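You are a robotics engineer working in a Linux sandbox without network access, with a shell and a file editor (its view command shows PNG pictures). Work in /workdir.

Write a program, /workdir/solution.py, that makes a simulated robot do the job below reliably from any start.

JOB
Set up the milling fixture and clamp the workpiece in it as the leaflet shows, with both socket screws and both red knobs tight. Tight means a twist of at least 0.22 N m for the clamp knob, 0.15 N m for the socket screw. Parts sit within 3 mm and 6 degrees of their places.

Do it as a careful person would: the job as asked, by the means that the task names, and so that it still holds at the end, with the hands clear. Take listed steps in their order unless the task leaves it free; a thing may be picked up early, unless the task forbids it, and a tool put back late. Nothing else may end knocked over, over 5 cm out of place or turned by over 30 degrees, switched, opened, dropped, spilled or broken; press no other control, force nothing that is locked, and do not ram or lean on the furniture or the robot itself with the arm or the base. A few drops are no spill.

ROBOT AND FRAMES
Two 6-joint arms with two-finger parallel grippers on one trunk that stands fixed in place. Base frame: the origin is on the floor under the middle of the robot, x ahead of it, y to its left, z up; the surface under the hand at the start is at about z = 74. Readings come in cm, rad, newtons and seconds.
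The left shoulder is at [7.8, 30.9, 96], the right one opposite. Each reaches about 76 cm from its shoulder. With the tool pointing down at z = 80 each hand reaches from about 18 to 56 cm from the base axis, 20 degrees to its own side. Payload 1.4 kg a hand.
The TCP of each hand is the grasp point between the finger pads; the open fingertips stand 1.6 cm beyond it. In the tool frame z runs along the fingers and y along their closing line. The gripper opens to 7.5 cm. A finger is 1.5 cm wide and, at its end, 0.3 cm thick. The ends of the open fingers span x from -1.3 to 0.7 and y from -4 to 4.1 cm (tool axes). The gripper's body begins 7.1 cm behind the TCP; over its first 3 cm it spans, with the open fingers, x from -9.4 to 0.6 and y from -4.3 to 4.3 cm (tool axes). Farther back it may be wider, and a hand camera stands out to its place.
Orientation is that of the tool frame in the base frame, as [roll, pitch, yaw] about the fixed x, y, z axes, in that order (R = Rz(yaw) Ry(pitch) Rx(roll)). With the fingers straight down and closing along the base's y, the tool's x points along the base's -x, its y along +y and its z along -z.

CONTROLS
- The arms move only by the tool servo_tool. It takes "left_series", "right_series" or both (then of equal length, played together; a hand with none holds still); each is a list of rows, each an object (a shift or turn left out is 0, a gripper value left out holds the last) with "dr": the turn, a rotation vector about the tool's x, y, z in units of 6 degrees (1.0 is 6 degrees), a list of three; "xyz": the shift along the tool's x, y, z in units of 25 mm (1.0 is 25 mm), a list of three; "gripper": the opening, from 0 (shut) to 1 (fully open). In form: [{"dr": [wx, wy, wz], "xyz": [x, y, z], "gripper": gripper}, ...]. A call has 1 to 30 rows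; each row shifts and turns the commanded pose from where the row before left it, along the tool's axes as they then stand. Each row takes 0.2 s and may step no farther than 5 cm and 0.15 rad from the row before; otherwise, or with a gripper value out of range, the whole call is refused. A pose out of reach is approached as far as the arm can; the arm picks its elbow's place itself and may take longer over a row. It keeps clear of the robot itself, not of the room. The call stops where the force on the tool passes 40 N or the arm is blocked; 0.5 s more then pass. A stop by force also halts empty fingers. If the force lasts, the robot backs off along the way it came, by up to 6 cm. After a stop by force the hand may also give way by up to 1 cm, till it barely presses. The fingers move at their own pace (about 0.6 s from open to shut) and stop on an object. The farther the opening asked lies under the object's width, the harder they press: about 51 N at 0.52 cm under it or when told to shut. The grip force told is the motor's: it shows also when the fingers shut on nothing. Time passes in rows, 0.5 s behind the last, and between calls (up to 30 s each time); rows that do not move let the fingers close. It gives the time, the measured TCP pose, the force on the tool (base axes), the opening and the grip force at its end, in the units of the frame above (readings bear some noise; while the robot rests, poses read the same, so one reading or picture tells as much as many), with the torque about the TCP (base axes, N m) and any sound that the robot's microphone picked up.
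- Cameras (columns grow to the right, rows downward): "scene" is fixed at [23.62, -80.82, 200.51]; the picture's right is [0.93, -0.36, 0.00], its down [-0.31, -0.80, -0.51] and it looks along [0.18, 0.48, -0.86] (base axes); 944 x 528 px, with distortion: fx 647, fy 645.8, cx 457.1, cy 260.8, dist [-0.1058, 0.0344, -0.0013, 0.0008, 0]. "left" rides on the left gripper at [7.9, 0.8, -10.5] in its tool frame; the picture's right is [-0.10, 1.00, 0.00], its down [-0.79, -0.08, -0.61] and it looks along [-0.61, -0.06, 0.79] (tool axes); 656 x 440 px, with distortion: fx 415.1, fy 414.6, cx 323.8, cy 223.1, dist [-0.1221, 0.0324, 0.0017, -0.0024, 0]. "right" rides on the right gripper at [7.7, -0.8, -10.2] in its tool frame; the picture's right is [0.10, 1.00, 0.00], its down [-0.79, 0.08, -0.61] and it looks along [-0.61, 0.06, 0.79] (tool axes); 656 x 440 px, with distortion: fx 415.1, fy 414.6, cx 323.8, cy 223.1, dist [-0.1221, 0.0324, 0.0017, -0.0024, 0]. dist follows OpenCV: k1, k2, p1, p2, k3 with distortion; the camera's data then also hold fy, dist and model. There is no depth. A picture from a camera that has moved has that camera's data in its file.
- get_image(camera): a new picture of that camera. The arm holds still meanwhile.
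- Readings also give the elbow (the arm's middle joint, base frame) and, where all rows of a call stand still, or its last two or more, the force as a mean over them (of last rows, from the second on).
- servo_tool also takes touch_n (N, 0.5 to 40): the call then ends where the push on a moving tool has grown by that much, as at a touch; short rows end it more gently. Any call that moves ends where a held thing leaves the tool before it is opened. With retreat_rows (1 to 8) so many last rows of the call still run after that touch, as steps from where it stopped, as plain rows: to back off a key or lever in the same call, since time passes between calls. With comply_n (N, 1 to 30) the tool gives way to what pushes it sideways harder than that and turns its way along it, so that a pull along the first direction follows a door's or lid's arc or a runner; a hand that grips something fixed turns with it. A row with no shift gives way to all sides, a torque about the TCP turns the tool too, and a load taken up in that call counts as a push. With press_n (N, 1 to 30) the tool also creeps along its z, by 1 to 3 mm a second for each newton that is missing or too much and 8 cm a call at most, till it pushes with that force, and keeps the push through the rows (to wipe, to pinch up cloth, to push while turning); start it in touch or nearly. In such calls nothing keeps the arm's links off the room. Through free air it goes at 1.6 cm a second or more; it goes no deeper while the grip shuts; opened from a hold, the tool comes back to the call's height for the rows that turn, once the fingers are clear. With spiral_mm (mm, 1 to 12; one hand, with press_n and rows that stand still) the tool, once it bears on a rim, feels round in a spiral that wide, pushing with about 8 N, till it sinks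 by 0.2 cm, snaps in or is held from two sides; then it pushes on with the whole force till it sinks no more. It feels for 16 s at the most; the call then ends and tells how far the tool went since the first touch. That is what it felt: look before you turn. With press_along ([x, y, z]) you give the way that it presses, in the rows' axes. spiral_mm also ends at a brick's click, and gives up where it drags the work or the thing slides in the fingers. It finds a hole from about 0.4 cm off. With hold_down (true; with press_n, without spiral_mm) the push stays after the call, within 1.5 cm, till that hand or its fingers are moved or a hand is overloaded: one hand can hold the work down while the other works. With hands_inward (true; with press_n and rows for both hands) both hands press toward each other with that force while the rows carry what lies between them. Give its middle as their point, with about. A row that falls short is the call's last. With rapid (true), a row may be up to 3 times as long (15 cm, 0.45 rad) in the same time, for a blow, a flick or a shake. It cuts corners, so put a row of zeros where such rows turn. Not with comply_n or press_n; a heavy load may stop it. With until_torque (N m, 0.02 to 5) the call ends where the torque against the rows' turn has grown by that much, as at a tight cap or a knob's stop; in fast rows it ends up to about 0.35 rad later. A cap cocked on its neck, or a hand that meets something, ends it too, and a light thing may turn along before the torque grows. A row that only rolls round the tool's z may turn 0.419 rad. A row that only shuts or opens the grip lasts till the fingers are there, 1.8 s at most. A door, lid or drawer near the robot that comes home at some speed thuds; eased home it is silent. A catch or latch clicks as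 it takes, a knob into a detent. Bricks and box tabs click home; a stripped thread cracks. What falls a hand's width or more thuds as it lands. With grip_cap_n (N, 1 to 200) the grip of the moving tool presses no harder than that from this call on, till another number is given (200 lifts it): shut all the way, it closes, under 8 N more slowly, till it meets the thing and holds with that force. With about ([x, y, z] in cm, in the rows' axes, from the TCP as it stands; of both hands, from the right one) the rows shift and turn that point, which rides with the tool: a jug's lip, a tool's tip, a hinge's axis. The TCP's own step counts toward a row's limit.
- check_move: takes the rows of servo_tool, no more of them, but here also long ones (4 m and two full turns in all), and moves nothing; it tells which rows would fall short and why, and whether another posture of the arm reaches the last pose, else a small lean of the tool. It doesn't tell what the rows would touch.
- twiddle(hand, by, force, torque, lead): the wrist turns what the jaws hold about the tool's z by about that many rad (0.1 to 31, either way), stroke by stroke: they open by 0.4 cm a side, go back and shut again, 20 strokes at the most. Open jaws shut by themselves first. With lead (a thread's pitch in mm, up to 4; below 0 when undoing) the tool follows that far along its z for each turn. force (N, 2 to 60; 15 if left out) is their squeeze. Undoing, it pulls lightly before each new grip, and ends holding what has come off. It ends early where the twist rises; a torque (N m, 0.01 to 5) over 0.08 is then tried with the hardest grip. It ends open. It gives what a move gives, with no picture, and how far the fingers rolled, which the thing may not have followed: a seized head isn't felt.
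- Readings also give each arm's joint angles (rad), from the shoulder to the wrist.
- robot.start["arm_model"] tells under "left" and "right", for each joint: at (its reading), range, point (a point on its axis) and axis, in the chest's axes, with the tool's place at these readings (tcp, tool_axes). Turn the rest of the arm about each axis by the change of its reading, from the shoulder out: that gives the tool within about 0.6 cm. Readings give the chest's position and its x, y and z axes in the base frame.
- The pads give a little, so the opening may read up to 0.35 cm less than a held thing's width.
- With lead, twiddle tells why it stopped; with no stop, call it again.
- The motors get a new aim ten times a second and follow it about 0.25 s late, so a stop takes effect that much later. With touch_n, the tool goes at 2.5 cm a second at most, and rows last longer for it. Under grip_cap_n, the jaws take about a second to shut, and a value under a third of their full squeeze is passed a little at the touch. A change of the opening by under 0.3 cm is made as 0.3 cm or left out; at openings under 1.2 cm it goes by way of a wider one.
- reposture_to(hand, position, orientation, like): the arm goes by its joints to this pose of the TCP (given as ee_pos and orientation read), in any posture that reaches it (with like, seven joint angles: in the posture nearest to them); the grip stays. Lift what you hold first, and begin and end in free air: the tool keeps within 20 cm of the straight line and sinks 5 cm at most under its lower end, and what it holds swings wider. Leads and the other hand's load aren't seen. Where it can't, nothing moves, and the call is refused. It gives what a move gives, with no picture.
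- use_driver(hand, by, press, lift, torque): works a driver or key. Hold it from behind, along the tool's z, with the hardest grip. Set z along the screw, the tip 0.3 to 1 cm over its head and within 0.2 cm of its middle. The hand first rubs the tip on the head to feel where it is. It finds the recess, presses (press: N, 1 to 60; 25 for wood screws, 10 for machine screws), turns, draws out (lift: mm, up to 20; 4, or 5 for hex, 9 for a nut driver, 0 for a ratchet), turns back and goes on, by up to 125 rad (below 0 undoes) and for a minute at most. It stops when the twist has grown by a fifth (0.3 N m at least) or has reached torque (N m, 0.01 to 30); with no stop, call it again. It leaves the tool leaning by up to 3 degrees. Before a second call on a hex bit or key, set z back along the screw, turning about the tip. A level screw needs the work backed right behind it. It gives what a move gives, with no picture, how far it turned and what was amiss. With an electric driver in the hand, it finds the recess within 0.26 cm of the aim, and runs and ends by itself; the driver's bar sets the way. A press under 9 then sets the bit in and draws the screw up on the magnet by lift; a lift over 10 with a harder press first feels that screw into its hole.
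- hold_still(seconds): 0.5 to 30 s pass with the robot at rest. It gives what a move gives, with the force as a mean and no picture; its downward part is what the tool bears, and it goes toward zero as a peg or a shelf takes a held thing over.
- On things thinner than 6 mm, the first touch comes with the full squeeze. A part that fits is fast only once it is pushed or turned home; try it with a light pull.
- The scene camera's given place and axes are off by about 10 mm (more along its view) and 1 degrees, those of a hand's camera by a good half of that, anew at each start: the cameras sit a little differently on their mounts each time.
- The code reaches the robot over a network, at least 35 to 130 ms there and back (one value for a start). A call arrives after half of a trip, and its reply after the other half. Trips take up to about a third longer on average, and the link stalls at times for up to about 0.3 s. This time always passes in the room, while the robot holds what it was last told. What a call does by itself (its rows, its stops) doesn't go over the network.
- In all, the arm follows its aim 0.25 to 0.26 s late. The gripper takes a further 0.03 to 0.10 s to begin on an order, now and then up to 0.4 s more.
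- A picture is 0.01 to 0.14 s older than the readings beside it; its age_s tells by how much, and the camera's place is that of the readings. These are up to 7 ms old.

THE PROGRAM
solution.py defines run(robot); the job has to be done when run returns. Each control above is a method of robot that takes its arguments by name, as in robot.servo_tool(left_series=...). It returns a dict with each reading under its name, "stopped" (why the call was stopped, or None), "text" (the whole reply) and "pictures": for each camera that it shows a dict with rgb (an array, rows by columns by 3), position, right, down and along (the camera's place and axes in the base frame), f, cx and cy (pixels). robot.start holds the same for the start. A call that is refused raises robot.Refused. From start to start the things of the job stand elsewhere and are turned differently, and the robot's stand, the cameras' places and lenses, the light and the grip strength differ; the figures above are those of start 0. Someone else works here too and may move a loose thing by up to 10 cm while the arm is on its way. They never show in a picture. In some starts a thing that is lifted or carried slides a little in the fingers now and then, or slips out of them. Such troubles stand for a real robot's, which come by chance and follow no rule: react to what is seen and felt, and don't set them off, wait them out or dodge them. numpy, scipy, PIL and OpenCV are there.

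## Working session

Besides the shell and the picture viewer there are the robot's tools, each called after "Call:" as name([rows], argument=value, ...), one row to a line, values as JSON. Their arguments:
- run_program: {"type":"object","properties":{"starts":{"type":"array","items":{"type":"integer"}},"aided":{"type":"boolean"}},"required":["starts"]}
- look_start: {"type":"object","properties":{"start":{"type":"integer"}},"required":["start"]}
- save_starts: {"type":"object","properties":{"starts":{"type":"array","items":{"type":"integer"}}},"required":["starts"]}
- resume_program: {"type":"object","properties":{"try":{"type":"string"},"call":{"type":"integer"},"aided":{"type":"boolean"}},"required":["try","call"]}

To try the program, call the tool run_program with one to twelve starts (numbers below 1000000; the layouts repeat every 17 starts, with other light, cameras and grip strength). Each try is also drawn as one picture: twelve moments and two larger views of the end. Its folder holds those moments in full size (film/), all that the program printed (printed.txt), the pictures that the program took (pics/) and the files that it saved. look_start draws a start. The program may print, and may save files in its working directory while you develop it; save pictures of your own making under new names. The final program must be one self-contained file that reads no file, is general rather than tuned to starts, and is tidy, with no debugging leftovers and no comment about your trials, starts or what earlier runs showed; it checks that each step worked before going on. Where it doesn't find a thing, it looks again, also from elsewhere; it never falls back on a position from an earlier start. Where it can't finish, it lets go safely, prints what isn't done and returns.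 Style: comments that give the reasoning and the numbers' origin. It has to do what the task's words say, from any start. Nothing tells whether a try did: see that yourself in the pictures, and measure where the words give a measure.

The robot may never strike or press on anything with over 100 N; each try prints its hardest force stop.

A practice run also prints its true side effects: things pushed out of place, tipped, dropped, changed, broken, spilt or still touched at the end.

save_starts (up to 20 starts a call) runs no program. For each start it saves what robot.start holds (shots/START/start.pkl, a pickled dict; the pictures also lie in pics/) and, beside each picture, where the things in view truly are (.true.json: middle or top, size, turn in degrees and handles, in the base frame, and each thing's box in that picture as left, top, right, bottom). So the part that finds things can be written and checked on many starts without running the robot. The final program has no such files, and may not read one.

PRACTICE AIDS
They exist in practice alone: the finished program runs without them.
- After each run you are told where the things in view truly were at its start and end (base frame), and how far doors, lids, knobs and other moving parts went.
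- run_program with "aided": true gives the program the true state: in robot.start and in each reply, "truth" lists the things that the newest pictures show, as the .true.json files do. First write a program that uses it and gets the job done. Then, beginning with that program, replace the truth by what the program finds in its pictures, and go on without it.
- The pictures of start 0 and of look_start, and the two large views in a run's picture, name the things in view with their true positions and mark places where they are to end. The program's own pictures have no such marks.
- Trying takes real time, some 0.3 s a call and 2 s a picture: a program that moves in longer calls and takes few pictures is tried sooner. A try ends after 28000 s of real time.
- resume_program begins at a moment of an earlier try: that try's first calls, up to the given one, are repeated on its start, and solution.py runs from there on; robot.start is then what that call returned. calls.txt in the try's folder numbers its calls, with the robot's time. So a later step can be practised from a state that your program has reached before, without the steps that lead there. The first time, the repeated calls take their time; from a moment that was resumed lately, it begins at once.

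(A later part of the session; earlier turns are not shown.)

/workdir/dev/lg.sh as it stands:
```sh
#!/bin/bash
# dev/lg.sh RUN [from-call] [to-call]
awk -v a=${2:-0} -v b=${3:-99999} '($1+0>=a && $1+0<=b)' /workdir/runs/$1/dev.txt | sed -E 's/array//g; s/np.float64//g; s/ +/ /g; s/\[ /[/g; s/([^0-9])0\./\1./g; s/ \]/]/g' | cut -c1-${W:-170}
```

```bash
cd /workdir && cat dev/src/90_job.py dev/src/85_turn.py
```

```text
# --------------------------------------------------------------------------- the job

class Job(Turner):
    def __init__(self, robot):
        super().__init__(robot)
        self.seats = [seat for step in leaflet_steps() for seat in step]
        DEV['cell'] = self
        self.done = []                      # the seats whose parts are in and, if threaded, tight

    def loose(self, shape):
        return [thing for thing in self.things if thing.shape is shape and all(seat.part is not thing for seat in self.seats)]

    def astray(self, shape):
        """The loose things of a kind that are on the plate."""
        return [thing for thing in self.loose(shape) if self.plate.distance(thing.middle[None])[0] < thing.middle[2] + .1]

    def look_around(self):
        views = self.get_bearings()
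        KEEP('views', (self, views))
        self.things.append(find_leaflet(views))
        self.things += survey(views, self.things, TABLE_MIDDLE, TABLE_HALF)
        self.surveyed = True

    def next_move(self, seat, attempt):
        """A move toward filling a seat, or None. What can hardly be gripped where it lies is slid elsewhere first."""
        # What lies on the plate is in the way there, so it goes first.
        for shape in PARTS:
            if shape is not seat.shape and (move := fetch(self, sources(self, self.astray(shape), np.inf))):
                return move
        for loose in (self.astray(seat.shape)[:1], self.loose(seat.shape)):
            for worst in (7 + attempt, np.inf) if loose else ():
                if (starts := sources(self, loose, worst)) and (move := plan(self, seat, starts) or fetch(self, starts)):
                    return move
                for thing in loose:
                    steady = thing.shape in FLAT or abs(thing.T[2, 2]) < .9        # what stands would topple
                    if np.isinf(worst) and thing.shape in PEGS and thing.T[2, 2] > .9 and (move := snatch(self, thing)):
                        return move
                    if (steady or np.isinf(worst)) and (move := slide_plan(self, thing)):
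                        return move
        return None

    def look_again(self, shape, everywhere):
        """Nothing of a kind is found or within reach: perhaps the pictures have misled."""
        for thing in self.loose(shape):
            self.look_for(thing)
        if everywhere or not self.loose(shape):
            self.search(TABLE_MIDDLE, 70)
        if not self.loose(shape):
            self.ghosts = []

    def carry_out(self, move):
        """Make a move; tells whether that has filled its seat."""
        arm, thing = move.arm, move.thing
        try:
            try:
                if isinstance(move, Slide):
                    self.shove(move)
                elif self.take(move):
                    if not move.seat:
                        self.lay_down(move)
                    else:
                        self.insert(move, self.seats[0].part if thing.shape is SCREW else None)
                        return self.is_seated(thing)
            except Dropped:
                raise
            except Trouble as trouble:
                LOG('TROUBLE', trouble)
                arm.failures.append((move.end if arm.held else move.start) @ move.grip)
                self.rise(arm, 2)
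                if arm.held:
                    self.put_aside(arm)
        except Dropped as trouble:
            LOG('TROUBLE', trouble)
            thing.T, arm.held = arm.part(), None
            self.rise(arm, 3)
            arm.grip(move.width + move.gape)
            if move.seat and norm((thing.T - move.seat.T)[:2, 3]) < 1:      # it may have fallen into its place
                thing.T = nearest_twin(thing.shape, move.seat.at(move.seat.start), thing.T)
                if self.is_seated(thing, felt=False):
                    return True
            self.look_for(thing)
        return False

    def fill(self, seat):
        looks = 0
        for attempt in range(32):
            if not (move := self.next_move(seat, attempt)):
                if (looks := looks + 1) > 4:
                    raise Trouble(f"the {seat.shape.name} is " + ("out of reach" if self.loose(seat.shape) else "not found"))
                self.look_again(seat.shape, looks > 2)
                continue
            if self.carry_out(move):
                seat.part = move.thing
                if seat.shape in (PIN, BUTTON, POST, WORKPIECE):
                    self.marks.append(move.thing)
            if seat.shape is SCREW and move.seat and not self.block_is_usable():
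                raise Upset("the setting block doesn't stay in its place")
            if seat.part:
                return
        raise Trouble(f"the {seat.shape.name} couldn't be fitted")

    def block_is_usable(self):
        """Whether each screw that is in goes through the block, and the others could draw it to its place."""
        return self.locate_block(self.seats[0].part) and all(
            norm(block_hole(self.seats[0].part, seat) - seat.T[:2, 3]) < (.7 if seat.part else 2) for seat in self.seats[1:3])

    def mount_block(self):
        """The block and both screws. The second one's thread is started: it keeps the block from swinging with the first."""
        for _ in range(4):
            try:
                for seat in self.seats[:3]:
                    if not seat.part:
                        checkpoint(self, seat.shape.name)
                        self.fill(seat)
                if not seat.caught:
                    checkpoint(self, 'catch')
                    self.tighten(seat, home=False)
                return
            except Upset as trouble:
                LOG('TROUBLE', trouble)
                for seat in self.seats[:3]:
                    seat.part = None
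        raise Trouble("the setting block doesn't stay in its place")

    def tighten(self, seat, home=True):
        """Screw a seat's part in, a little or `home`. One whose thread doesn't catch is set in anew."""
        for last in (False, False, False, True):
            try:
                return self.screw_in(seat, home)
            except Trouble as trouble:
                LOG('TROUBLE', trouble)
                if last:
                    raise
                self.rise(self.working, 3)
            if not seat.caught:
                part, seat.part = seat.part, None
                if seat.shape is SCREW and not self.block_is_usable():
                    raise Upset("the setting block doesn't stay in its place")
                self.look_for(part)
                self.fill(seat)

    def work(self):
        """The leaflet's steps, in their order."""
        self.mount_block()
        for seat in self.seats:
            if seat in self.done:
                continue
            if not seat.part:
                checkpoint(self, seat.shape.name)
                self.fill(seat)
            if seat.shape in TIGHT:
                checkpoint(self, 'turn')
                self.tighten(seat)
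            self.done.append(seat)

    def stand_clear(self):
        """Put down what a hand still holds, and take the hand away from the work."""
        if arm := self.working:
            with contextlib.suppress(Trouble, self.robot.Refused):
                if arm.held:
                    self.put_aside(arm)
            with contextlib.suppress(Trouble, self.robot.Refused):
                self.park(arm)

    def report(self):
        missing = [("tighten" if seat.part else "fit") + " the " + seat.shape.name for seat in self.seats
                   if seat not in self.done and (not seat.part or seat.shape in TIGHT)]
        print("Not done: " + ", ".join(missing) if missing else "The fixture is set up and the workpiece is clamped.")


def run(robot):
    job = Job(robot)
    try:
        job.look_around()
        job.work()
    except Exception as trouble:        # whatever it is, the hands have to let go and get clear
        LOG(traceback.format_exc()[-900:])
        print("Giving up:", trouble)
    checkpoint(job, 'end')
    job.stand_clear()
    job.report()
# --------------------------------------------------------------------------- screwing down

PITCH = .125                                # M8
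TURNS = {SCREW: 4, KNOB: 5.8}               # from the thread's start till the part bears
TIGHT = {SCREW: .15, KNOB: .22}             # N m, as the task asks
RUNNING = .06                               # N m that the wrist's own friction shows while it rolls
WIDEST = {SCREW: 1.3, KNOB: 3.6}
HEADINGS = rad(np.arange(180, -180, -6))    # clockwise, seen from above


def turning_grip(place, lean):
    """A tool pose on the upright axis through a place, with the lowest finger corner at its height."""
    R = attitude(0, lean)
    T = pose(place - R @ [np.clip(lean * .7, -.3, .3), 0, 1.2], R)
    return shifted(T, EZ * (place[2] - apply(T, [[.7 if lean >= 0 else -.7, 0, 1.6]])[0, 2]))


def longest_run(good):
    """The first and last heading of the longest stretch over which `good` holds; it is circular."""
    first = good.argmin()
    runs = [list(run) for ok, run in itertools.groupby(range(first, first + len(good)), lambda k: good[k % len(good)]) if ok]
    return HEADINGS[0] + (HEADINGS[1] - HEADINGS[0]) * np.array(max(runs, key=len, default=[0]))[[0, -1]]


class Turner(Hands):
    """Turns screws and knobs in strokes. The hand may lean: it swings round their axis as a whole."""

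    def sweep(self, arm, seat, tool, drop=0.):
        """The headings between which the hand can swing round a seat's part, there and `drop` cm lower."""
        balls = hand_balls(WIDEST[seat.shape] + TAKE_GAPE, WIDEST[seat.shape] - .4 * (seat.shape is KNOB))
        tools = swept(seat.T[:3, 3], tool, HEADINGS)
        good = np.min([arm.slack(arm.angles(shifted(tools, z * EZ))) for z in (1.5, -drop)], 0) > .08
        if good.any():
            good[good] = cramp(arm, shifted(tools[good], -drop * EZ), balls, self.obstacles(arm, [seat.part])) < 2.5
        return longest_run(good)

    def best_sweep(self, seat, z, drop):
        """The arm, its first pose and the angle of the longest stroke, with the fingertips at the height z."""
        options = []
        for arm, lean in itertools.product(self.arms, rad(np.arange(-24, 43, 6))):
            tool = turning_grip(level(seat.T[:2, 3], z), lean)
            first, last = self.sweep(arm, seat, tool, drop)
            options.append(((first - last) * (1 - .4 * abs(lean - .1)) * (1 + .1 * (arm is self.working)),
                            arm, swept(seat.T[:3, 3], tool, [first])[0], first - last))
        _, arm, tool, angle = max(options, key=lambda option: option[0])
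        if angle < .3:
            raise Trouble(f"there is no room to turn the {seat.shape.name}")
        return arm, tool, angle

    def stroke(self, arm, seat, angle, press=0.):
        """Swing the hand clockwise round a seat, its aim `press` cm too low; gives the twists felt (N m).

        The robot's own stop on torque is misled by the arm's friction, so the twist is read
        between short pieces. It grows by 0.75 N m a radian once the part bears. Fingers slip
        on a screw's head at about 0.3 N m; a knob is left when it has 1.5 times what is asked.
        """
        place, tool, arm.goal = seat.T[:3, 3], shifted(arm.tool(), -press * EZ), arm.q
        done, twists = 0, [0]
        while done < angle - .05 and not (seat.shape is KNOB and twists[-1] > 1.5 * TIGHT[KNOB]):
            piece = min(angle - done, 2 if seat.turns < TURNS[seat.shape] - 1 else .4 if seat.shape is KNOB else .8)
            if arm.follow(arm.angles(swept(place, tool, -done - np.linspace(0, piece, int(piece / .115) + 2)[1:]))):
                break
            done += piece
            seat.turns += seat.caught * piece / (2 * np.pi)
            twists.append(arm.torque[2] + np.cross(arm.tool()[:3, 3] - place, arm.force)[2] / 100 - RUNNING)
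        return twists

    def catch(self, arm, seat, angle):
        """Turn the part in the hand a little, pressing it; a light pull then tells whether the thread has it."""
        start = arm.tool()
        self.stroke(arm, seat, angle, 1.5)
        before = arm.tool()
        arm.slide(shifted(before, .7 * EZ), learn=False)
        caught = arm.tool()[2, 3] < min(before[2, 3] + .25, start[2, 3] + .6)
        LOG('  pull', before[2, 3] - start[2, 3], arm.tool()[2, 3] - before[2, 3], arm.force, caught)
        arm.slide(shifted(before, -.1 * EZ), learn=False)
        if not caught:
            arm.lower(arm.tool()[:3, 3], start[2, 3] - .4)
        return caught

    def screw_in(self, seat, home):
        """Turn a seat's screw or knob till its thread has caught and, if it is to go `home`, on till it is tight."""
        shape, place = seat.shape, seat.T[:3, 3]
        # The fingertips follow the knob's rim down; at a screw they stay just over the block.
        z, drop = (seat.start + 1, seat.start - place[2]) if shape is KNOB else (BLOCK.height + .2, 0)
        arm, first, angle = self.best_sweep(seat, z, drop)
        LOG('sweep', shape.name, arm.side, f'{np.degrees(angle):.0f} lean {np.degrees(np.arccos(-first[2,2])):.0f}')
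        self.spread(arm, WIDEST[shape] + TAKE_GAPE)
        self.approach(arm, shifted(first, 2 * EZ))
        self.register(arm.look(), place + z * EZ)
        twists, misses = [0, 0], 0
        while True:
            tool = shifted(first, -min(seat.turns * PITCH, drop) * EZ)
            self.reach_down(arm, tool)
            held = -.7 < arm.grip(0) - WIDEST[shape] < .2
            swung = lambda: wrap(-gap(arm.tool(), tool)[5] - 2.5) + 2.5
            if held and not seat.caught:
                seat.caught = self.catch(arm, seat, min(angle, .8))
            if held and seat.caught:
                twists += (own := self.stroke(arm, seat, angle - swung()))
                LOG(f'  stroke {seat.turns:.1f} o {arm.opening:.2f}', np.array(own[1:]))
            misses += not (held and seat.caught and arm.opening > .5)
            twist = sorted(twists)[-1 if shape is KNOB else -2]     # slipping fingers give a rougher reading
            finished = twist > (1.5 if shape is KNOB else 1.3) * TIGHT[shape] if home else seat.caught
            arm.step(np.zeros(6))
            if not seat.caught:
                arm.grip(WIDEST[shape] + .3)
            arm.grip(WIDEST[shape] + TAKE_GAPE)
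            if finished or misses > 7 or seat.turns > 2 * TURNS[shape]:
                break
            self.rise(arm, .9)
            arm.follow(arm.angles(swept(place, shifted(tool, .9 * EZ), np.linspace(-swung(), 0, int(abs(swung()) / .125) + 2))))
            if not held:
                self.register(arm.look(), place + z * EZ)
        self.rise(arm, 3)
        if not seat.caught:
            raise Trouble(f"the {shape.name} doesn't catch its thread")
        if home:
            if twist < TIGHT[shape]:
                raise Trouble(f"the {shape.name} isn't tight")
            seat.part.T = seat.T
```

```bash
cd /workdir && cat dev/src/00_head.py dev/src/20_arm.py
```

```text
"""Set up the milling fixture and clamp the workpiece, in the leaflet's order."""
import contextlib
import functools
import itertools

import cv2
import numpy as np
from scipy.optimize import least_squares
from scipy.spatial import ConvexHull
from scipy.spatial.transform import Rotation

cv2.setNumThreads(1)
EZ = np.array([0., 0, 1])
DOWN = np.diag([-1., 1., -1.])      # fingers down, closing along y, camera toward the robot
rad = np.radians


class Trouble(Exception):
    """A step didn't work; the message says which."""


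class NoWay(Trouble):
    """The arm can't get to a pose without touching something."""


class Upset(Trouble):
    """A part that was in its place has been pushed out of it."""


class Dropped(Trouble):
    """The part has slipped out of the fingers."""


# --------------------------------------------------------------------------- poses
# A pose is a 4 x 4 matrix; most helpers also take stacks of them.

def turn(axis, angle):
    """Rotation matrices about coordinate axis 0, 1 or 2."""
    angle = np.asarray(angle, float)
    i, j = (axis + 1) % 3, (axis + 2) % 3
    R = np.zeros(angle.shape + (3, 3))
    R[..., axis, axis] = 1
    R[..., i, i] = R[..., j, j] = np.cos(angle)
    R[..., j, i] = np.sin(angle)
    R[..., i, j] = -np.sin(angle)
    return R


def rot(vector):
    return Rotation.from_rotvec(vector).as_matrix()


def rotvec(R):
    return Rotation.from_matrix(R).as_rotvec()


def pose(p=(0, 0, 0), R=np.eye(3)):
    p, R = np.asarray(p, float), np.asarray(R, float)
    T = np.zeros(np.broadcast_shapes(p.shape[:-1], R.shape[:-2]) + (4, 4))
    T[..., :3, :3], T[..., :3, 3], T[..., 3, 3] = R, p, 1
    return T


def inv(T):
    R = np.swapaxes(T[..., :3, :3], -1, -2)
    return pose(-(R @ T[..., :3, 3:])[..., 0], R)


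def apply(T, X):
    """Points X (n x 3) carried by the pose or poses T."""
    return np.asarray(X, float) @ np.swapaxes(T[..., :3, :3], -1, -2) + T[..., None, :3, 3]


def shifted(T, d):
    return pose(T[..., :3, 3] + d, T[..., :3, :3])


def nudged(T, v):
    """T shifted by v[:3] and turned about its own origin by v[3:], in the outer axes."""
    return pose(T[:3, 3] + v[:3], rot(v[3:]) @ T[:3, :3])


def gap(A, B):
    """The nudge that takes B to A."""
    turned = A[..., :3, :3] @ np.swapaxes(B[..., :3, :3], -1, -2)
    return np.concatenate([A[..., :3, 3] - B[..., :3, 3], rotvec(turned)], -1)


def about(point, R):
    """The motion that turns by R about a point."""
    return pose(point - R @ point, R)


def norm(v):
    return np.linalg.norm(v, axis=-1)


def unit(v):
    v = np.asarray(v, float)
    return v / np.maximum(norm(v), 1e-12)[..., None]


def wrap(angle, period=2 * np.pi):
    return (angle + period / 2) % period - period / 2


def attitude(heading, tilt, roll=0.):
    """Tool axes: fingers down, rolled, then tipped forward along a heading (rad)."""
    return turn(2, heading) @ turn(1, -np.asarray(tilt)) @ turn(2, roll) @ DOWN


# --------------------------------------------------------------------------- moving an arm
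# All poses are in the plate's frame: origin on its top, midway between the two studs.

TABLE = -2.                 # the plate's top lies 2 cm over the table
FULL_OPENING = 7.5
# Friction keeps a joint behind its command (rad), the more the farther the arm hangs out.
DRAG = np.array([6.5, 9, 4, 20, 18, 15]) * 1e-3
DRAG_PER_LEVER = np.array([0, 47, 50, 40, 0, 0]) * 1e-3
SAG_PER_LEVER = np.array([0, 13, 0, 0, 0, 0]) * 1e-3
STIFFNESS = np.array([90, 90, 13])      # N m / rad, of the three pitch joints
# A link stays behind the motor that pushes it: by its gear's play and by a share of the command's lead.
PLAY = np.array([2.3, 0, 0, 0, .7, 0]) * 1e-3
GIVE = np.array([.13, .055, .017, .042, .11, .09])
EASE = np.array([0, .35, .35, .35, .3, .3])                 # how far across its dead band a resting joint is eased
MOST_TRIM = np.array([20, 20, 20, 35, 30, 30]) * 1e-3
LEAST_STEP = np.array([2.5, 5, 5, 1.5, 1.5, 5]) * 1e-3      # smaller steps aren't worth a try


class Arm:
    """One arm: what it was told, what it reads, and where its hand truly is.

    Joint angles are true ones, unless they are called readings or aims.
    """

    def __init__(self, robot, side):
        start = robot.start
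        self.robot, self.side = robot, side
        self.chain = Chain(start["arm_model"][side], np.round(start["chest position"], 1))
        self.out = np.sign(self.chain.base[1])          # +1 on the left, -1 on the right
        # The calibration refines these four; the task gives the table's height as 74 cm.
        self.stand = pose([0, 0, TABLE - 74])
        self.zero, self.flex = np.zeros(6), np.zeros(6)
        self.shift = np.zeros(3)                        # what a close picture showed the calibration to miss here
        self.note(start)
        self.given_eye = self.eye = inv(self.chain.tool(self.reading)) @ camera_pose(start["pictures"][side])
        self.aim = self.goal = self.reading
        self.way = np.zeros(6)                          # the direction each joint last went
        self.elbow_rests = False                        # whether the last small step has left it eased
        self.trim = np.zeros((2, 6))                    # what the friction model misses here, down and up
        self.unchecked = np.inf                         # rows since the robot's command was last known exactly
        self.held = self.grasp = self.width = None      # the part in the hand, its pose there, its width
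        self.failures = []                              # tool poses at which something went wrong
        self.table = None                               # the table's colour in this hand's pictures

    def note(self, reply):
        get = lambda name: reply[f"{self.side}_{name}"]
        R = Rotation.from_euler("xyz", get("orientation")).as_matrix()
        self.reading = self.chain.angles(pose(get("ee_pos"), R))
        self.opening = get("opening")
        self.force, self.torque = np.array(get("ft_force")), np.array(get("wrist_torque"))
        self.posture = get("joint angles")

    def links(self):
        lead = self.aim - self.reading
        return self.reading - GIVE * lead - PLAY * np.tanh(lead / .0015)

    def true(self, links):
        return links + self.zero + self.flex * self.chain.levers(links)

    @property
    def q(self):
        return self.true(self.links())

    @property
    def goal(self):
        """Where the last motion was meant to end; kept as readings, to outlast a calibration."""
        return self.true(self.goal_links)

    @goal.setter
    def goal(self, q):
        self.goal_links = q - self.zero - self.flex * self.chain.levers(q - self.zero)

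    def tool(self, q=None):
        return shifted(self.stand @ self.chain.tool(self.q if q is None else q), self.shift)

    def angles(self, T):
        return self.chain.angles(inv(self.stand) @ shifted(T, -self.shift))

    def part(self):
        return self.tool() @ self.grasp

    def slack(self, q):
        return self.chain.slack(q - self.zero - self.flex * self.chain.levers(q))

    def command(self, q, way):
        """The aim that brings the joints to q when they arrive in the directions `way`."""
        lever = self.chain.levers(q - self.zero)
        drag = (DRAG + DRAG_PER_LEVER * abs(lever)) * (1 + GIVE) + PLAY
        aim = q - self.zero - (self.flex + SAG_PER_LEVER) * lever + way * drag + np.where(way > 0, *self.trim[::-1])
        if self.held:
            middle = apply(self.chain.tool(q) @ self.grasp, [self.held.shape.middle])
            out = lambda X: norm((X - self.chain.base)[..., :2])
            aim[..., 1:4] -= (out(middle) - out(self.chain.joints(q)[..., :3, :])) * self.held.shape.grams * 1e-4 / STIFFNESS
        return aim

    def send(self, aims, pace=4.5, opening=None, **options):
        """Run the aims as servo rows of `pace` cm at most; tells whether a stop ended them."""
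        path, self.elbow_rests = [self.aim], False
        for aim in np.clip(aims, self.chain.low + .005, self.chain.high - .005):
            for count in itertools.count(1):
                steps = np.linspace(path[-1], aim, count + 1)
                T = self.chain.tool(steps)
                step = gap(T[1:], T[:-1])
                if norm(step[:, :3]).max() < pace and norm(step[:, 3:]).max() < .14:
                    break
            path += list(steps[1:])
        T = self.chain.tool(np.array(path))
        rows = [{"xyz": (d[:3, 3] / 2.5).tolist(), "dr": (rotvec(d[:3, :3]) / rad(6)).tolist()}
                for d in inv(T[:-1]) @ T[1:]]
        if opening is not None:
            rows[0]["gripper"] = float(np.clip(opening / FULL_OPENING, 0, 1))
        self.unchecked += len(rows)
        for first in range(0, len(rows), 30):
            reply = self.robot.servo_tool(**{self.side + "_series": rows[first:first + 30]}, **options)
            self.note(reply)
            self.aim = path[min(first + 30, len(rows))]
            if reply["stopped"] or "out of reach" in reply["text"] or abs(self.aim - self.reading).max() > .3:
                # The robot has put its command about where the tool is.
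                self.aim, self.unchecked = self.reading, np.inf
                self.goal, self.way = self.q, np.zeros(6)
                self.check_hold("left the tool" in reply["text"])
                return True
            self.check_hold()
        return False

    def check_hold(self, gone=False):
        """Shut fingers that have lost their part close farther."""
        if self.held and (gone or self.opening < self.width - .6):
            raise Dropped(f"the {self.held.shape.name} slipped out of the fingers")

    def resync(self):
        """In free air, make the robot's command equal to the one tracked here; row by row they drift apart."""
        if self.unchecked > 60:
            T = self.chain.tool(self.aim)
            try:
                self.note(self.robot.reposture_to(
                    hand=self.side, position=T[:3, 3].tolist(), like=self.posture,
                    orientation=Rotation.from_matrix(T[:3, :3]).as_euler("xyz").tolist()))
                self.unchecked = 0
            except self.robot.Refused:
                pass

    def follow(self, path, **options):
        """Go through joint angles, each aim ahead of its joint by that joint's friction."""
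        aims = []
        for q in path:
            way = np.where(abs(q - self.goal) > 1e-3, np.sign(q - self.goal), self.way)
            if (way != self.way).any():
                aims.append(self.command(self.goal, way))
            aims.append(self.command(q, way))
            self.goal, self.way = q, way
        return self.send(aims, **options)

    def line(self, T, step=1.):
        """Joint angles along the straight way from the present goal to the pose T."""
        start = self.tool(self.goal)
        whole = gap(T, start)
        count = int(max(norm(whole[:3]) / step, norm(whole[3:]) / .1)) + 1
        return self.angles(np.array([nudged(start, whole * k / count) for k in range(1, count + 1)]))

    def step(self, change, rows=1, learn=True):
        """Move some joints a little from where they are. The others are eased, or they would creep on."""
        moving = abs(change) > LEAST_STEP
        self.way = np.where(moving, np.sign(change), self.way)
        ramp = np.linspace(self.q, self.q + change, rows + 1)[np.r_[rows == 1:rows + 1, rows, rows]]
        eased = np.where(EASE, (1 - EASE) * self.command(self.q, self.way) + EASE * self.command(self.q, -self.way), self.aim)
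        if self.elbow_rests and moving.any():       # eased anew at each step, a stretched one would walk away
            eased[2] = self.aim[2]
        before = self.reading
        stopped = self.send(np.where(moving, self.command(ramp, self.way), eased))
        self.elbow_rests = not (moving[2] or stopped)
        if learn and not stopped:
            stuck = (self.reading - before) * self.way < .2 * abs(change)
            short = np.clip((self.aim - self.command(self.q, self.way)) * self.way, np.where(stuck, .004, -.012), .012) * self.way * moving
            self.trim[(self.way > 0).astype(int), np.arange(6)] += short * np.where(short * self.way > 0, .9, .5)
            self.trim = self.trim.clip(-MOST_TRIM, MOST_TRIM)
        self.goal = self.q
        return stopped

    def slide(self, T, **options):
        """Go slowly and straight to a pose nearby."""
        change = self.angles(T) - self.q
        return self.step(change, int(norm(gap(T, self.tool())[:3]) / .45) + 1, **options)

    def speeds(self, point, q=None):
        """How a point that rides with the hand moves, and how the hand turns, with each joint."""
        return self.chain.jacobian(self.q if q is None else q, apply(inv(self.stand), [point])[0])

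    def poise(self, T, point, height, within=.05, yaw=.03):
        """Hover so that the shoulder alone would bring a point of the hand down to where T has it.

        One joint's arc is exact, however much it sticks and slips. The wrist, which takes the
        finest steps, aims that arc; the large joints help only where it would tilt the hand
        by over 1.5 degrees. The aim is to be `within` cm, the heading within `yaw` rad.
        """
        J = self.speeds(point, self.angles(T))
        for lean in rad([0, 2, 4, 6]):      # leaning forward makes up for some missing reach
            target = self.angles(about(point, rot(-lean * J[3:, 1])) @ T)
            if self.slack(target) > .015:
                break
        else:
            raise NoWay("the arm doesn't reach that far")
        T = self.tool(target)
        own = apply(inv(T), [point])
        rise = np.eye(6)[1] / J[2, 1]
        weights = np.array([1, 1, 1, .4, .4, within / yaw])
        wrist = [1, 3, 4, 5]
        for attempt in range(16):
            landed, over = self.q, apply(self.tool(), own)[0, 2] - point[2]
            for _ in range(3):
                landed = landed - rise * (apply(self.tool(landed), own)[0, 2] - point[2])
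            miss = np.r_[apply(self.tool(landed), own)[0] - point, gap(self.tool(landed), T)[3:]]
            change = np.zeros(6)
            change[wrist] = np.linalg.lstsq(weights[:, None] * J[:, wrist], -weights * miss, rcond=None)[0]
            ease = 1 + max(attempt - 4, 0) * .15
            DEV['poise'] = (attempt, miss[:2].round(2), (miss[3:] * 57).round(1), round(over, 2))
            if norm((miss + J @ change)[3:]) > .026 * ease or over > height + 1:
                change = (target + rise * (height + .2) - self.q) * .9
            elif norm(miss[:2]) > within * ease or abs(miss[5]) > yaw * ease:
                change[1] = 0
                change *= .85
                if over + J[2] @ change < height / 2:
                    change = rise * (height - over - J[2] @ change)
            else:
                return
            if self.step(change):
                raise Trouble("the hand met something on its way")
        if norm(miss[:2]) > within + .4:
            raise Trouble("the hand doesn't settle over its aim")

    def lower(self, point, z):
        """Bring a point that rides with the hand down to the height z, by the shoulder alone."""
        self.step(np.eye(6)[1] * (z - point[2]) / self.speeds(point)[2, 1], int(abs(z - point[2]) / .3) + 1, False)

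    def wiggle(self, size):
        """Swing the two soft wrist joints once round a circle of `size` rad, and come back."""
        aim, angle = self.aim, np.arange(1, 11) * np.pi / 4
        aims = np.tile(aim - self.way * DRAG * [0, 0, 0, 1, 1, 0], (10, 1))
        aims[:, 3:5] += size * np.c_[np.cos(angle), 1.3 * np.sin(angle)]
        return self.send(np.vstack([aims, aim, aim]))

    def grip(self, opening, force=200):
        """Move the fingers to an opening (cm), pressing with `force` N at most."""
        reply = self.robot.servo_tool(
            **{self.side + "_series": [{"gripper": float(np.clip(opening / FULL_OPENING, 0, 1))}]},
            grip_cap_n=force)
        self.note(reply)
        return self.opening

    def look(self):
        """A picture, once the soft joints have come to rest: it is older than its readings."""
        self.note(self.robot.hold_still(seconds=.9))
        shot = self.robot.get_image(camera=self.side)["pictures"][self.side]
        self.reading = self.chain.angles(camera_pose(shot) @ inv(self.given_eye))
        return View(self, shot)
```

```bash
cd /workdir && cat dev/src/55_fit.py dev/src/72_grips.py
```

```text
# --------------------------------------------------------------------------- fitting a shape to pictures

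def shown_edges(picture, thing, others=()):
    """The thing's edges that a picture should show: points, pixels, normals and lengths (px)."""
    camera = picture.camera
    edges = thing.shape.outline(apply(inv(thing.T), [camera[:3, 3]])[0])
    X, seen = apply(thing.T, edges[:, :3]), inv(camera) @ thing.T
    at = picture.pixels(apply(seen, edges[:, :3]))
    step = picture.pixels(apply(seen, edges[:, :3] + edges[:, 3:6])) - at
    shown = sample(picture.open, at, cv2.INTER_NEAREST) > 0
    for other in others:
        shown &= ~other.hides(camera[:3, 3], X)
    return X[shown], at[shown], unit(step[shown])[:, ::-1] * [-1, 1], norm(step[shown])


def in_front(picture, thing, others):
    """Those of the other things that may hide some of a thing."""
    sight = np.linspace(thing.middle, picture.camera[:3, 3], 25)
    return [other for other in others if other is not thing and other.distance(sight).min() < thing.shape.radius + .5]


def hidden(picture, z, things):
    """The pixels at which one of the things stands before the height z."""
    mask = picture.covered(things) > 0
    X = picture.on_level(np.argwhere(mask)[:, ::-1], z)
    mask[mask] = np.any([thing.hides(picture.camera[:3, 3], X) for thing in things], 0)
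    return mask


def edge_field(image, table):
    """Two layers: the edges' doubled direction, at full length where they are clear."""
    dx, dy = (cv2.Sobel(image, cv2.CV_32F, *order, scale=1 / 8) for order in ((1, 0), (0, 1)))
    xx, yy, xy = (dx * dx).sum(2), (dy * dy).sum(2), (dx * dy).sum(2)
    return (np.dstack([xx - yy, 2 * xy]) / (xx + yy + (.045 * table.mean()) ** 2)[..., None]).astype(np.float32)


def doubled(normals):
    return np.stack([normals[..., 0] ** 2 - normals[..., 1] ** 2, 2 * normals[..., 0] * normals[..., 1]], -1)


def features(patch, colour):
    """Three layers: the edge field and the colour's mask."""
    table = patch.view.arm.table
    inner = cv2.erode(patch.open.view(np.uint8), np.ones((3, 3), np.uint8))
    # Shadows pass for black too, so that colour counts the more the darker it is.
    worth = np.clip(1.6 - 3.5 * (patch.image / table).mean(2), 0, 1) if colour == "black" else 1.
    layers = np.dstack([edge_field(cv2.GaussianBlur(patch.image, (0, 0), .7), table),
                        np.where(coloured(patch.image, table, colour), worth, -1)])
    return (layers * inner[..., None]).astype(np.float32)


def likeness(patch, layers, thing, reach, others, clear):
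    """How well the picture fits the thing (1 at best), for each shift of up to `reach` pixels."""
    _, at, normals, length = shown_edges(patch, thing, others)
    template = np.zeros_like(layers)
    column, row = np.round(at).astype(int).T
    np.add.at(template[..., :2], (row, column), doubled(normals) * length[:, None] * .5 / (length.sum() + 10))
    seen = inv(patch.camera) @ thing.T
    own = patch.paint([apply(seen, piece.points) for piece in thing.shape.pieces if piece.colour == thing.shape.colour])
    whole = patch.covered([thing])
    around = cv2.dilate(own, np.ones((7, 7), np.uint8)) > cv2.dilate(own, np.ones((3, 3), np.uint8))
    inside = own > patch.paint([apply(seen, [x, y, thing.shape.height] + r * circle(12)) for x, y, r in thing.shape.holes])
    for mask, sign in ((inside & clear, 1), (around & clear & (whole == 0), -1)):
        template[..., 2] += mask * (sign * .25 / (mask.sum() + 5))
    return cv2.matchTemplate(layers, np.ascontiguousarray(template[reach:-reach, reach:-reach]), cv2.TM_CCORR)


def best_match(views, shape, poses, reach, others=(), plane=np.eye(3), slop=.25):
    """Which of the poses, shifted by up to `reach` cm in a plane, fits the views best.

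    The poses lie near one another. The views may disagree by `slop` cm. Gives the score and the thing.
    """
    step = shape.radius / 16
    things = [Thing(shape, T) for T in poses]
    frame = pose(np.mean([thing.middle for thing in things], 0), plane)
    pixels, spread = int(reach / step) + 1, np.ones((2 * int(slop / step + .5) + 1,) * 2, np.uint8)
    scores = 0
    for view in views:
        steepness = max(unit(view.camera[:3, 3] - frame[:3, 3]) @ plane[:, 2], .5)
        patch = Patch(view, frame, reach + 1.3 * shape.radius / steepness, step)
        layers, hiding = features(patch, shape.colour), in_front(view, things[0], others)
        clear = ~hidden(patch, apply(poses[0], shape.points)[:, 2].max() - .4, hiding)
        maps = [likeness(patch, layers, thing, pixels, hiding, clear) for thing in things]
        scores = scores + np.array([.9 * cv2.dilate(m, spread) + .1 * cv2.GaussianBlur(m, (0, 0), 2) for m in maps])
    which, row, column = np.unravel_index(scores.argmax(), scores.shape)
    return scores.max() / len(views), Thing(shape, shifted(poses[which], plane @ [column - pixels, pixels - row, 0] * step))


def facing(view, place):
    """Axes whose z points from a place to the camera."""
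    z = unit(view.camera[:3, 3] - place)
    x = unit(np.cross(z, view.camera[:3, 1]))
    return np.c_[x, np.cross(z, x), z]


def fit_edges(picture, thing, freedom, reaches, others=()):
    """Move a thing until its edges lie on those in a picture.

    The columns of `freedom` (6 x n) are the nudges about its middle that it is likely to need.
    Gives the share of its edges that agree.
    """
    start, pivot, amounts = thing.T, thing.middle, np.zeros(freedom.shape[1])
    camera = picture.camera
    for reach in reaches:
        X, at, normals, length = shown_edges(picture, thing, others)
        if len(X) < 8:
            return 0
        offset, height = find_edges(picture.image, at, normals, np.zeros((len(X), 3)), reach)
        weight = np.minimum(length / 6, 1) * np.clip(height / 10 - .4, 0, 1) / (1 + (offset * 2 / reach) ** 2) ** 2 * 9 / reach ** 2
        J = edge_rows(picture, camera, X, normals, thing.middle) @ freedom
        amounts = amounts + np.linalg.solve(J.T * weight @ J + np.eye(len(amounts)), J.T @ (weight * offset) - amounts)
        nudge = freedom @ amounts
        thing.T = shifted(about(pivot, rot(nudge[3:])) @ start, nudge[:3])
    return length @ ((abs(offset) < .9) & (height > 7)) / length.sum()


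def refine(view, thing, freedom, others=()):
    """Fit a thing that `best_match` has placed; gives the share of its edges that agree."""
    coarse = max(thing.shape.radius / 8 * view.focal[0] / norm(view.camera[:3, 3] - thing.middle), 5)
    return fit_edges(view, thing, freedom, np.r_[np.geomspace(coarse, 2, 10).round(), 2, 2], in_front(view, thing, others))


def register(view, marks, others, near, plate=True):
    """Mend a close view's pose on the plate and on `marks`, things whose places are exact.

    Edges count the more the closer they are to the point `near`. Each view starts from the
    calibration alone, or errors along the line of sight would add up.
    """
    former, view.mend = view.mend, np.eye(4)
    camera = view.camera
    eye = camera[:3, 3]
    edges = [(PLATE_EDGES, None)] * plate
    for mark in marks:
        own = mark.shape.outline(apply(inv(mark.T), [eye])[0])
        edges.append((np.c_[apply(mark.T, own[:, :3]), unit(own[:, 3:6]) @ mark.T[:3, :3].T, 0 * own[:, :3]], mark))
    edges = np.vstack([own[~np.any([other.hides(eye, own[:, :3] + slack) for other in (*marks, *others)
                                    if other is not mark for slack in .12 * circle(4)], axis=0)] for own, mark in edges])
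    edges = edges[view.shows(edges[:, :3]) & (edges[:, 2] > -.05)]
    # First the shift across the line of sight is searched for, as the calibration may be 5 mm off here.
    X, steps = apply(inv(camera), edges[:, :3]), np.arange(-.6, .61, .04)
    normals = unit(view.project(edges[:, :3] + .01 * edges[:, 3:6]) - view.pixels(X))[:, ::-1] * [-1, 1]
    shifts = corners(steps, steps, [0]) @ (camera[:3, :3].T @ facing(view, near)).T
    field = cv2.GaussianBlur(edge_field(view.image, view.arm.table) * view.open[..., None], (0, 0), 1)
    weight = 1 / (1 + (norm(edges[:, :3] - near) / 8) ** 2)
    score = (sample(field, view.pixels(X - shifts[:, None])) * doubled(normals)).sum(2) @ weight
    shift = shifts[(score * (1 - .3 * norm(shifts) ** 2)).argmax()]
    camera, _, good, share = fit_camera(view, camera @ pose(shift), edges, (4, 4, 3, 3, 2, 2), .12)
    view.mend = camera @ inv(view.camera) if good > 25 and share > .3 else former
    view.arm.shift = near - apply(inv(view.mend), [near])[0]
    return good, share


def wrong_end(view, thing, others):
    """Whether a button or a post is fitted end for end. Bare steel shows poorly against the table, but well on the collar.

    The middle of the collar's face differs from its rim by over 0.9 in log colour where the shank is, else by under 0.6.
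    """
    eye = apply(inv(thing.T), [view.camera[:3, 3]])[0]
    z, ring, colours = 1.2 if eye[2] < 1.2 else thing.shape.height, circle(16), []
    for points in (.25 * ring, .64 * ring[ring @ eye >= 0]):
        X = apply(thing.T, points + z * EZ)
        shown = view.shows(X) & ~np.any([other.hides(view.camera[:3, 3], X) for other in others], 0)
        if shown.mean() < .5 or abs(unit(eye - z * EZ)[2]) < .3:
            return False
        colours.append(np.median(sample(view.image, view.project(X[shown])), 0) + .1 * view.arm.table)
    contrast = norm(np.log(colours[0] / colours[1]))
    return contrast < .4 if eye[2] < 1.2 else contrast > .75


ON_TABLE = np.diag([.6, .6, .15, .02, .02, .12])        # how far a resting thing's fit may yet move


def recognise(view, thing, reach, heights, others):
    """The best fits of a thing: about as it is thought to lie, and in each way that it can lie within `reach` cm.

    Gives (quality, thing) pairs, best first; the quality is the mean of the match and of the
    share of edges that agree.
    """
    shape, plane, fits = thing.shape, facing(view, thing.middle), []
    lifts = [z - apply(thing.T, shape.points)[:, 2].min() for z in heights]
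    searches = [([shifted(thing.T, EZ * next((lift for lift in lifts if abs(lift) < .5), 0))], .5)]
    searches += [([shape.resting(R, level(thing.middle[:2], z)) for R in shape.attitudes(rests=[rest])], reach)
                 for rest, z in itertools.product(shape.rests, heights)]
    for poses, reach in searches:
        score, seen = best_match([view], shape, poses, reach, others, plane, 0)
        # It was shifted across the line of sight; along that line it gets back to its height.
        sight = seen.middle - view.camera[:3, 3]
        seen.T = shifted(seen.T, sight * np.clip((poses[0][2, 3] - seen.T[2, 3]) / min(sight[2], -1), -.3, .3))
        if score > .2:
            turns = rad([-10, -5, 0, 5, 10] if shape.folds or abs(seen.T[2, 2]) < .9 else [0])
            score, seen = best_match([view], shape, [about(seen.middle, R) @ seen.T for R in turn(2, turns)], .3, others, plane, 0)
            score += refine(view, seen, ON_TABLE, others)
            sight, rise = seen.middle - view.camera[:3, 3], seen.T[2, 3] - poses[0][2, 3]
            seen.T = shifted(seen.T, sight * (np.clip(rise, -.25, .25) - rise) / min(sight[2], -5))
        # Most things stand. A screw seen from above looks much the same at any height, but nothing is inside another thing.
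        buried = any((other.distance(apply(seen.T, shape.skin)) < -.4).mean() > .3 for other in others if fits)
        stays = not fits and thing.middle[2] > 0
        if shape in (BUTTON, POST):
            flips = wrong_end(view, seen, in_front(view, seen, others))
        else:       # straight from above, a glaring face may pass for the other end
            flips = plane[2, 2] > .93 and seen.T[2, 2] * thing.T[2, 2] < -.9
        fits.append((score / 2 - .04 * (shape is not SCREW and seen.T[2, 2] < .9) - .3 * (buried or flips) + .06 * stays, seen))
    return sorted(fits, key=lambda fit: -fit[0])


def fit_in_hand(view, shape, grasp, others=()):
    """Where a part sits between the fingers; the pads leave it only their own plane to move in.

    Gives the share of its edges that agree, and its pose in the tool frame.
    """
    tool = view.tool
    whole, shown = (shown_edges(view, Thing(shape, tool @ grasp), things)[3].sum() for things in ((), others))
    if shown < max(.4 * whole, 115):        # a few edges fit anywhere; a screw seen end on has about 75 px
        return 0, grasp
    x, y, z = tool[:3, :3].T
    pivot = tool[:3, 3] + z
    across = np.cross(y, unit(pivot - view.camera[:3, 3]))
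    field = cv2.GaussianBlur(edge_field(view.image, view.arm.table) * view.open[..., None], (0, 0), 1)
    freedom = np.zeros((6, 5))
    freedom[:3, :3], freedom[3:, 3], freedom[3:, 4] = np.c_[.15 * x, .03 * y, .15 * z], .05 * y, .005 * z
    steps, fits = np.arange(-.8, .81, .04), []
    for angle in rad(np.arange(-30, 31, 5)):
        thing = Thing(shape, about(pivot, rot(y * angle)) @ tool @ grasp)
        X, _, normals, length = shown_edges(view, thing, others)
        found = (sample(field, view.project(X + steps[:, None, None] * across)) * doubled(normals)).sum(2)
        score = found @ length / (length.sum() + 10) * (1 - .4 * abs(steps))
        thing.T = shifted(thing.T, steps[score.argmax()] * across)
        fits.append((score.max() * (1 - .5 * abs(angle)), angle, thing))
    rated = []
    for _, angle, thing in sorted(fits, key=lambda fit: -fit[0] - (abs(fit[1]) < .01))[:4]:
        share = fit_edges(view, thing, freedom, (5, 4, 4, 3, 3, 2, 2, 2), others)
        change = gap(thing.T, tool @ grasp)
        # Parts seldom tip in the fingers.
        doubt = .15 * (norm(change[3:]) > .07) + .3 * norm(change[3:]) + .05 * norm(change[:3])
        rated.append((share - doubt, share, inv(tool) @ thing.T))
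    return max(rated, key=lambda fit: fit[0])[1:]


# --------------------------------------------------------------------------- ways to hold a part

class Grips:
    """Ways to pinch a shape across one width: tool poses in the shape's frame, and their costs.

    The pads close along the y axis of `frame` and touch the shape within the ranges `x` and
    `z` there. The wider the touch is spread, the better the grip resists twisting.
    """

    def __init__(self, shape, width, x, z, frame=np.eye(4), extra=0):
        self.shape, self.width = shape, width
        touch = corners(np.linspace(*x, int((x[1] - x[0]) / .2) + 1), [0], np.linspace(*z, 13))
        anchors = corners(np.linspace(*x, int((x[1] - x[0]) / 1.6) // 2 * 2 + 3)[1:-1], [0], [max(np.mean(z), z[1] - .8)])
        self.top = z[1]
        steepest = 180 if len(shape.rests) > 1 and shape.folds in (0, 6) else 66
        R = turn(1, rad(np.arange(-steepest, min(steepest + 1, 180), 6.))) @ DOWN
        if shape.folds == 1 or width == shape.height:       # no twin has the camera on the other side
            R = np.concatenate([R, turn(2, np.pi) @ R])
        # The anchor lies on the finger's last 1.3 cm.
        spots = corners((-.5, -.25, 0, .25, .5) if x[1] - x[0] < 1 else (-.4, 0, .4), [0], (1.45, 1.3, 1.1, .9, .6, .3))
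        poses = (pose(anchors[:, None, None], R[:, None]) @ pose(-spots)).reshape(-1, 4, 4)
        on = apply(inv(poses), touch)
        inside = np.min([1.6 - on[..., 2], on[..., 2] + 1, FINGER_EDGE - on[..., 0], (on[..., 0] - on[..., 2] + 2.3) * .7], 0)
        weight = np.clip(inside / .3, 0, 1) + 1e-6
        middle = weight @ touch / weight.sum(1)[:, None]
        spread = np.sqrt((weight * norm(touch - middle[:, None]) ** 2).sum(1) / weight.sum(1))
        hanging = abs(middle[:, 0])
        cost = extra + (.5 + (.03 + shape.grams / 1500) * hanging) / (spread + .05) + 1 - np.minimum(weight.sum(1) / 12, 1)
        good = (spread > .09) & (weight.sum(1) > 3)
        self.poses, self.costs = frame @ poses[good], cost[good]


ACROSS = turn(2, np.pi / 2)
ALL_GRIPS = [*(Grips(shape, 1.6, (0, 0), (1.2, 2.4)) for shape in (BUTTON, PIN, BALL)),
             Grips(POST, 1.6, (0, 0), (1.2, 4.2)), Grips(PIN, 1, (0, 0), (2.4, 3.4), extra=2),
             Grips(SCREW, 1.3, (0, 0), (2.2, 3)), Grips(WASHER, 2.2, (0, 0), (0, .8)),
             Grips(KNOB, 3.2, (-.8, .8), (1.2, 2.2)), Grips(STRAP, 2.4, (-4.1, 3.1), (0, 1.2)),
             Grips(BLOCK, 2.4, (-3, 3), (0, 1.6)), Grips(BLOCK, 6, (-1.2, 1.2), (0, 1.6), pose(R=ACROSS)),
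             Grips(WORKPIECE, 5.6, (-5.6, 5.6), (0, 1.8)),
             # What lies across the arm's way can be taken by its two ends.
             *(Grips(shape, shape.height, (-.2, .2), (-.25, .25), pose(shape.middle, shape.rests[1].T @ ACROSS), extra=1)
               for shape in (SCREW, BUTTON, PIN, POST, BALL))]
GRIPS = {shape: [grips for grips in ALL_GRIPS if grips.shape is shape] for shape in PARTS}


def twins(shape, T):
    """The poses that look like T. For a round thing that lies, the two with its y axis level."""
    if shape.folds or abs(T[2, 2]) > .9:
        count = shape.folds or 24
        return T @ pose(R=turn(2, np.arange(count) * 2 * np.pi / count))
    return T @ pose(R=turn(2, np.arctan2(T[2, 1], T[2, 0]) + np.array([0, np.pi])))


def cramp(arm, tools, balls, things):
    """The cost of too little room. The fingertips may come close to what lies flat under them."""
    X, radii = arm_balls(arm, arm.angles(tools), balls)
    tips = np.r_[balls[:, 2] > .9, np.zeros(len(radii) - len(balls), bool)]
    body = clearance(X[:, ~tips], radii[~tips], things, TABLE, 1.)
    under = clearance(X[:, tips], radii[tips], things, TABLE, .4)
    beside = clearance(X[:, tips] + .3 * EZ, radii[tips], things, TABLE, .7)
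    room = np.minimum(body + .15, beside + .3)
    return np.where((np.minimum(body, under) > .04) & (beside > .12), 1.5 * (1 / np.maximum(room, .1) - 1) + .05 / np.maximum(under, .04), np.inf)


def stances(arm, grips, T, gape, things, rises):
    """For each grip, the least cost of holding the part at T, and the twin of T that has it.

    The hand must have room there and `rises` over it, with the fingers up to `gape` wider
    than the part. The cost is infinite where it hasn't, and grows near limits and obstacles.
    Without `things` only the table counts, which is much quicker.
    """
    copies = twins(grips.shape, T)
    tools = copies[:, None] @ grips.poses
    balls = hand_balls(min(grips.width + gape, FULL_OPENING), grips.width)
    upward = tools[:1 if abs(T[2, 2]) > .999 else None, :, 2]
    low = (upward[..., :3] @ balls[:, :3].T - balls[:, 3]).min(-1) + upward[..., 3] - TABLE
    cost = np.full(tools.shape[:2], np.inf)
    twin, grip = np.nonzero((abs(tools[..., 2, 1]) < .46) & (low > .04))
    slack = np.min([arm.slack(arm.angles(shifted(tools[twin, grip], rise * EZ))) for rise in rises], 0)
    cost[twin, grip] = np.where(slack > .04, .12 / np.maximum(slack, .04), np.inf)
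    for failed in arm.failures:
        cost += 1.5 * (norm((tools - failed)[..., :3, :].reshape(*cost.shape, 12) * np.tile([1, 1, 1, .1], 3)) < .45)
    # From less than 28 degrees above, the camera tells distances poorly.
    cost += (np.maximum(.47 - tools[..., 2, :3] @ unit(arm.eye[:3, 3] - 1.3 * EZ), 0) / .2) ** 2
    if things is None:
        cost += .05 / np.clip(low, .04, .4)
        return cost.min(0), copies[cost.argmin(0)]
    # Clearance takes the longest to work out: each grip's twins are tried best first, till one has room.
    best, chosen, every = np.full(cost.shape[1], np.inf), np.zeros(cost.shape[1], int), np.arange(cost.shape[1])
    for twin in cost.argsort(0):
        grip = np.nonzero(cost[twin, every] < best - .5)[0]
        if len(grip):
            twin = twin[grip]
            total = cost[twin, grip] + np.max([cramp(arm, shifted(tools[twin, grip], rise * EZ), balls, things)
                                               for rise in rises], 0)
            better = total < best[grip]
            best[grip[better]], chosen[grip[better]] = total[better], twin[better]
    return best, copies[chosen]


class Seat(Thing):
    """A part's place. Coming down, the part meets its guide at the height `entry` and is let go
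    at `release`. A threaded one then rests at `start`, and is screwed down from there."""

    def __init__(self, shape, place, z, entry, start=None, release=None, yaw=0):
        super().__init__(shape, pose(level(place, z), turn(2, rad(yaw))))
        self.entry, self.start = entry, start or z
        self.release = release or self.start
        # What is set down is pressed a little; what falls the last bit may be held that much too low.
        self.aim, self.lowest = (release, release - .4) if release else (self.start - .35, self.start)
        self.part, self.caught, self.turns = None, False, 0.

    def at(self, z):
        return shifted(self.T, EZ * (z - self.T[2, 3]))


def leaflet_steps():
    """The places, in the leaflet's order.

    The collars stand 1.2 cm high and carry the workpiece (1.8 cm), on which the straps
    (1.2 cm) and then the washers (0.8 cm) lie.
    """
    pegs = lambda shape, holes: [Seat(shape, hole, -1.2, 0) for hole in holes]
    return [[Seat(BLOCK, TAPPED_HOLES.mean(0), 0, 0, yaw=90)],
            [Seat(SCREW, hole, -.6, 1.6, start=-.1, release=.3) for hole in TAPPED_HOLES],
            pegs(PIN, PIN_HOLES) + pegs(BUTTON, BUTTON_HOLES),
            pegs(BALL, BALL_HOLES) + pegs(POST, POST_HOLES),
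            [Seat(WORKPIECE, (0, 0), 1.2, 2.7, yaw=90)],
            [Seat(STRAP, stud, 3, STUD_TOP, yaw=-90 * np.sign(stud[1])) for stud in STUDS],
            [Seat(WASHER, stud, 4.2, STUD_TOP, release=4.7) for stud in STUDS],
            [Seat(KNOB, stud, 5, STUD_TOP, start=5.72) for stud in STUDS]]
```

```bash
cd /workdir && W=150 dev/lg.sh 044 | head -220
```

```text
awk: fatal: cannot open file `/workdir/runs/044/dev.txt' for reading: No such file or directory
```

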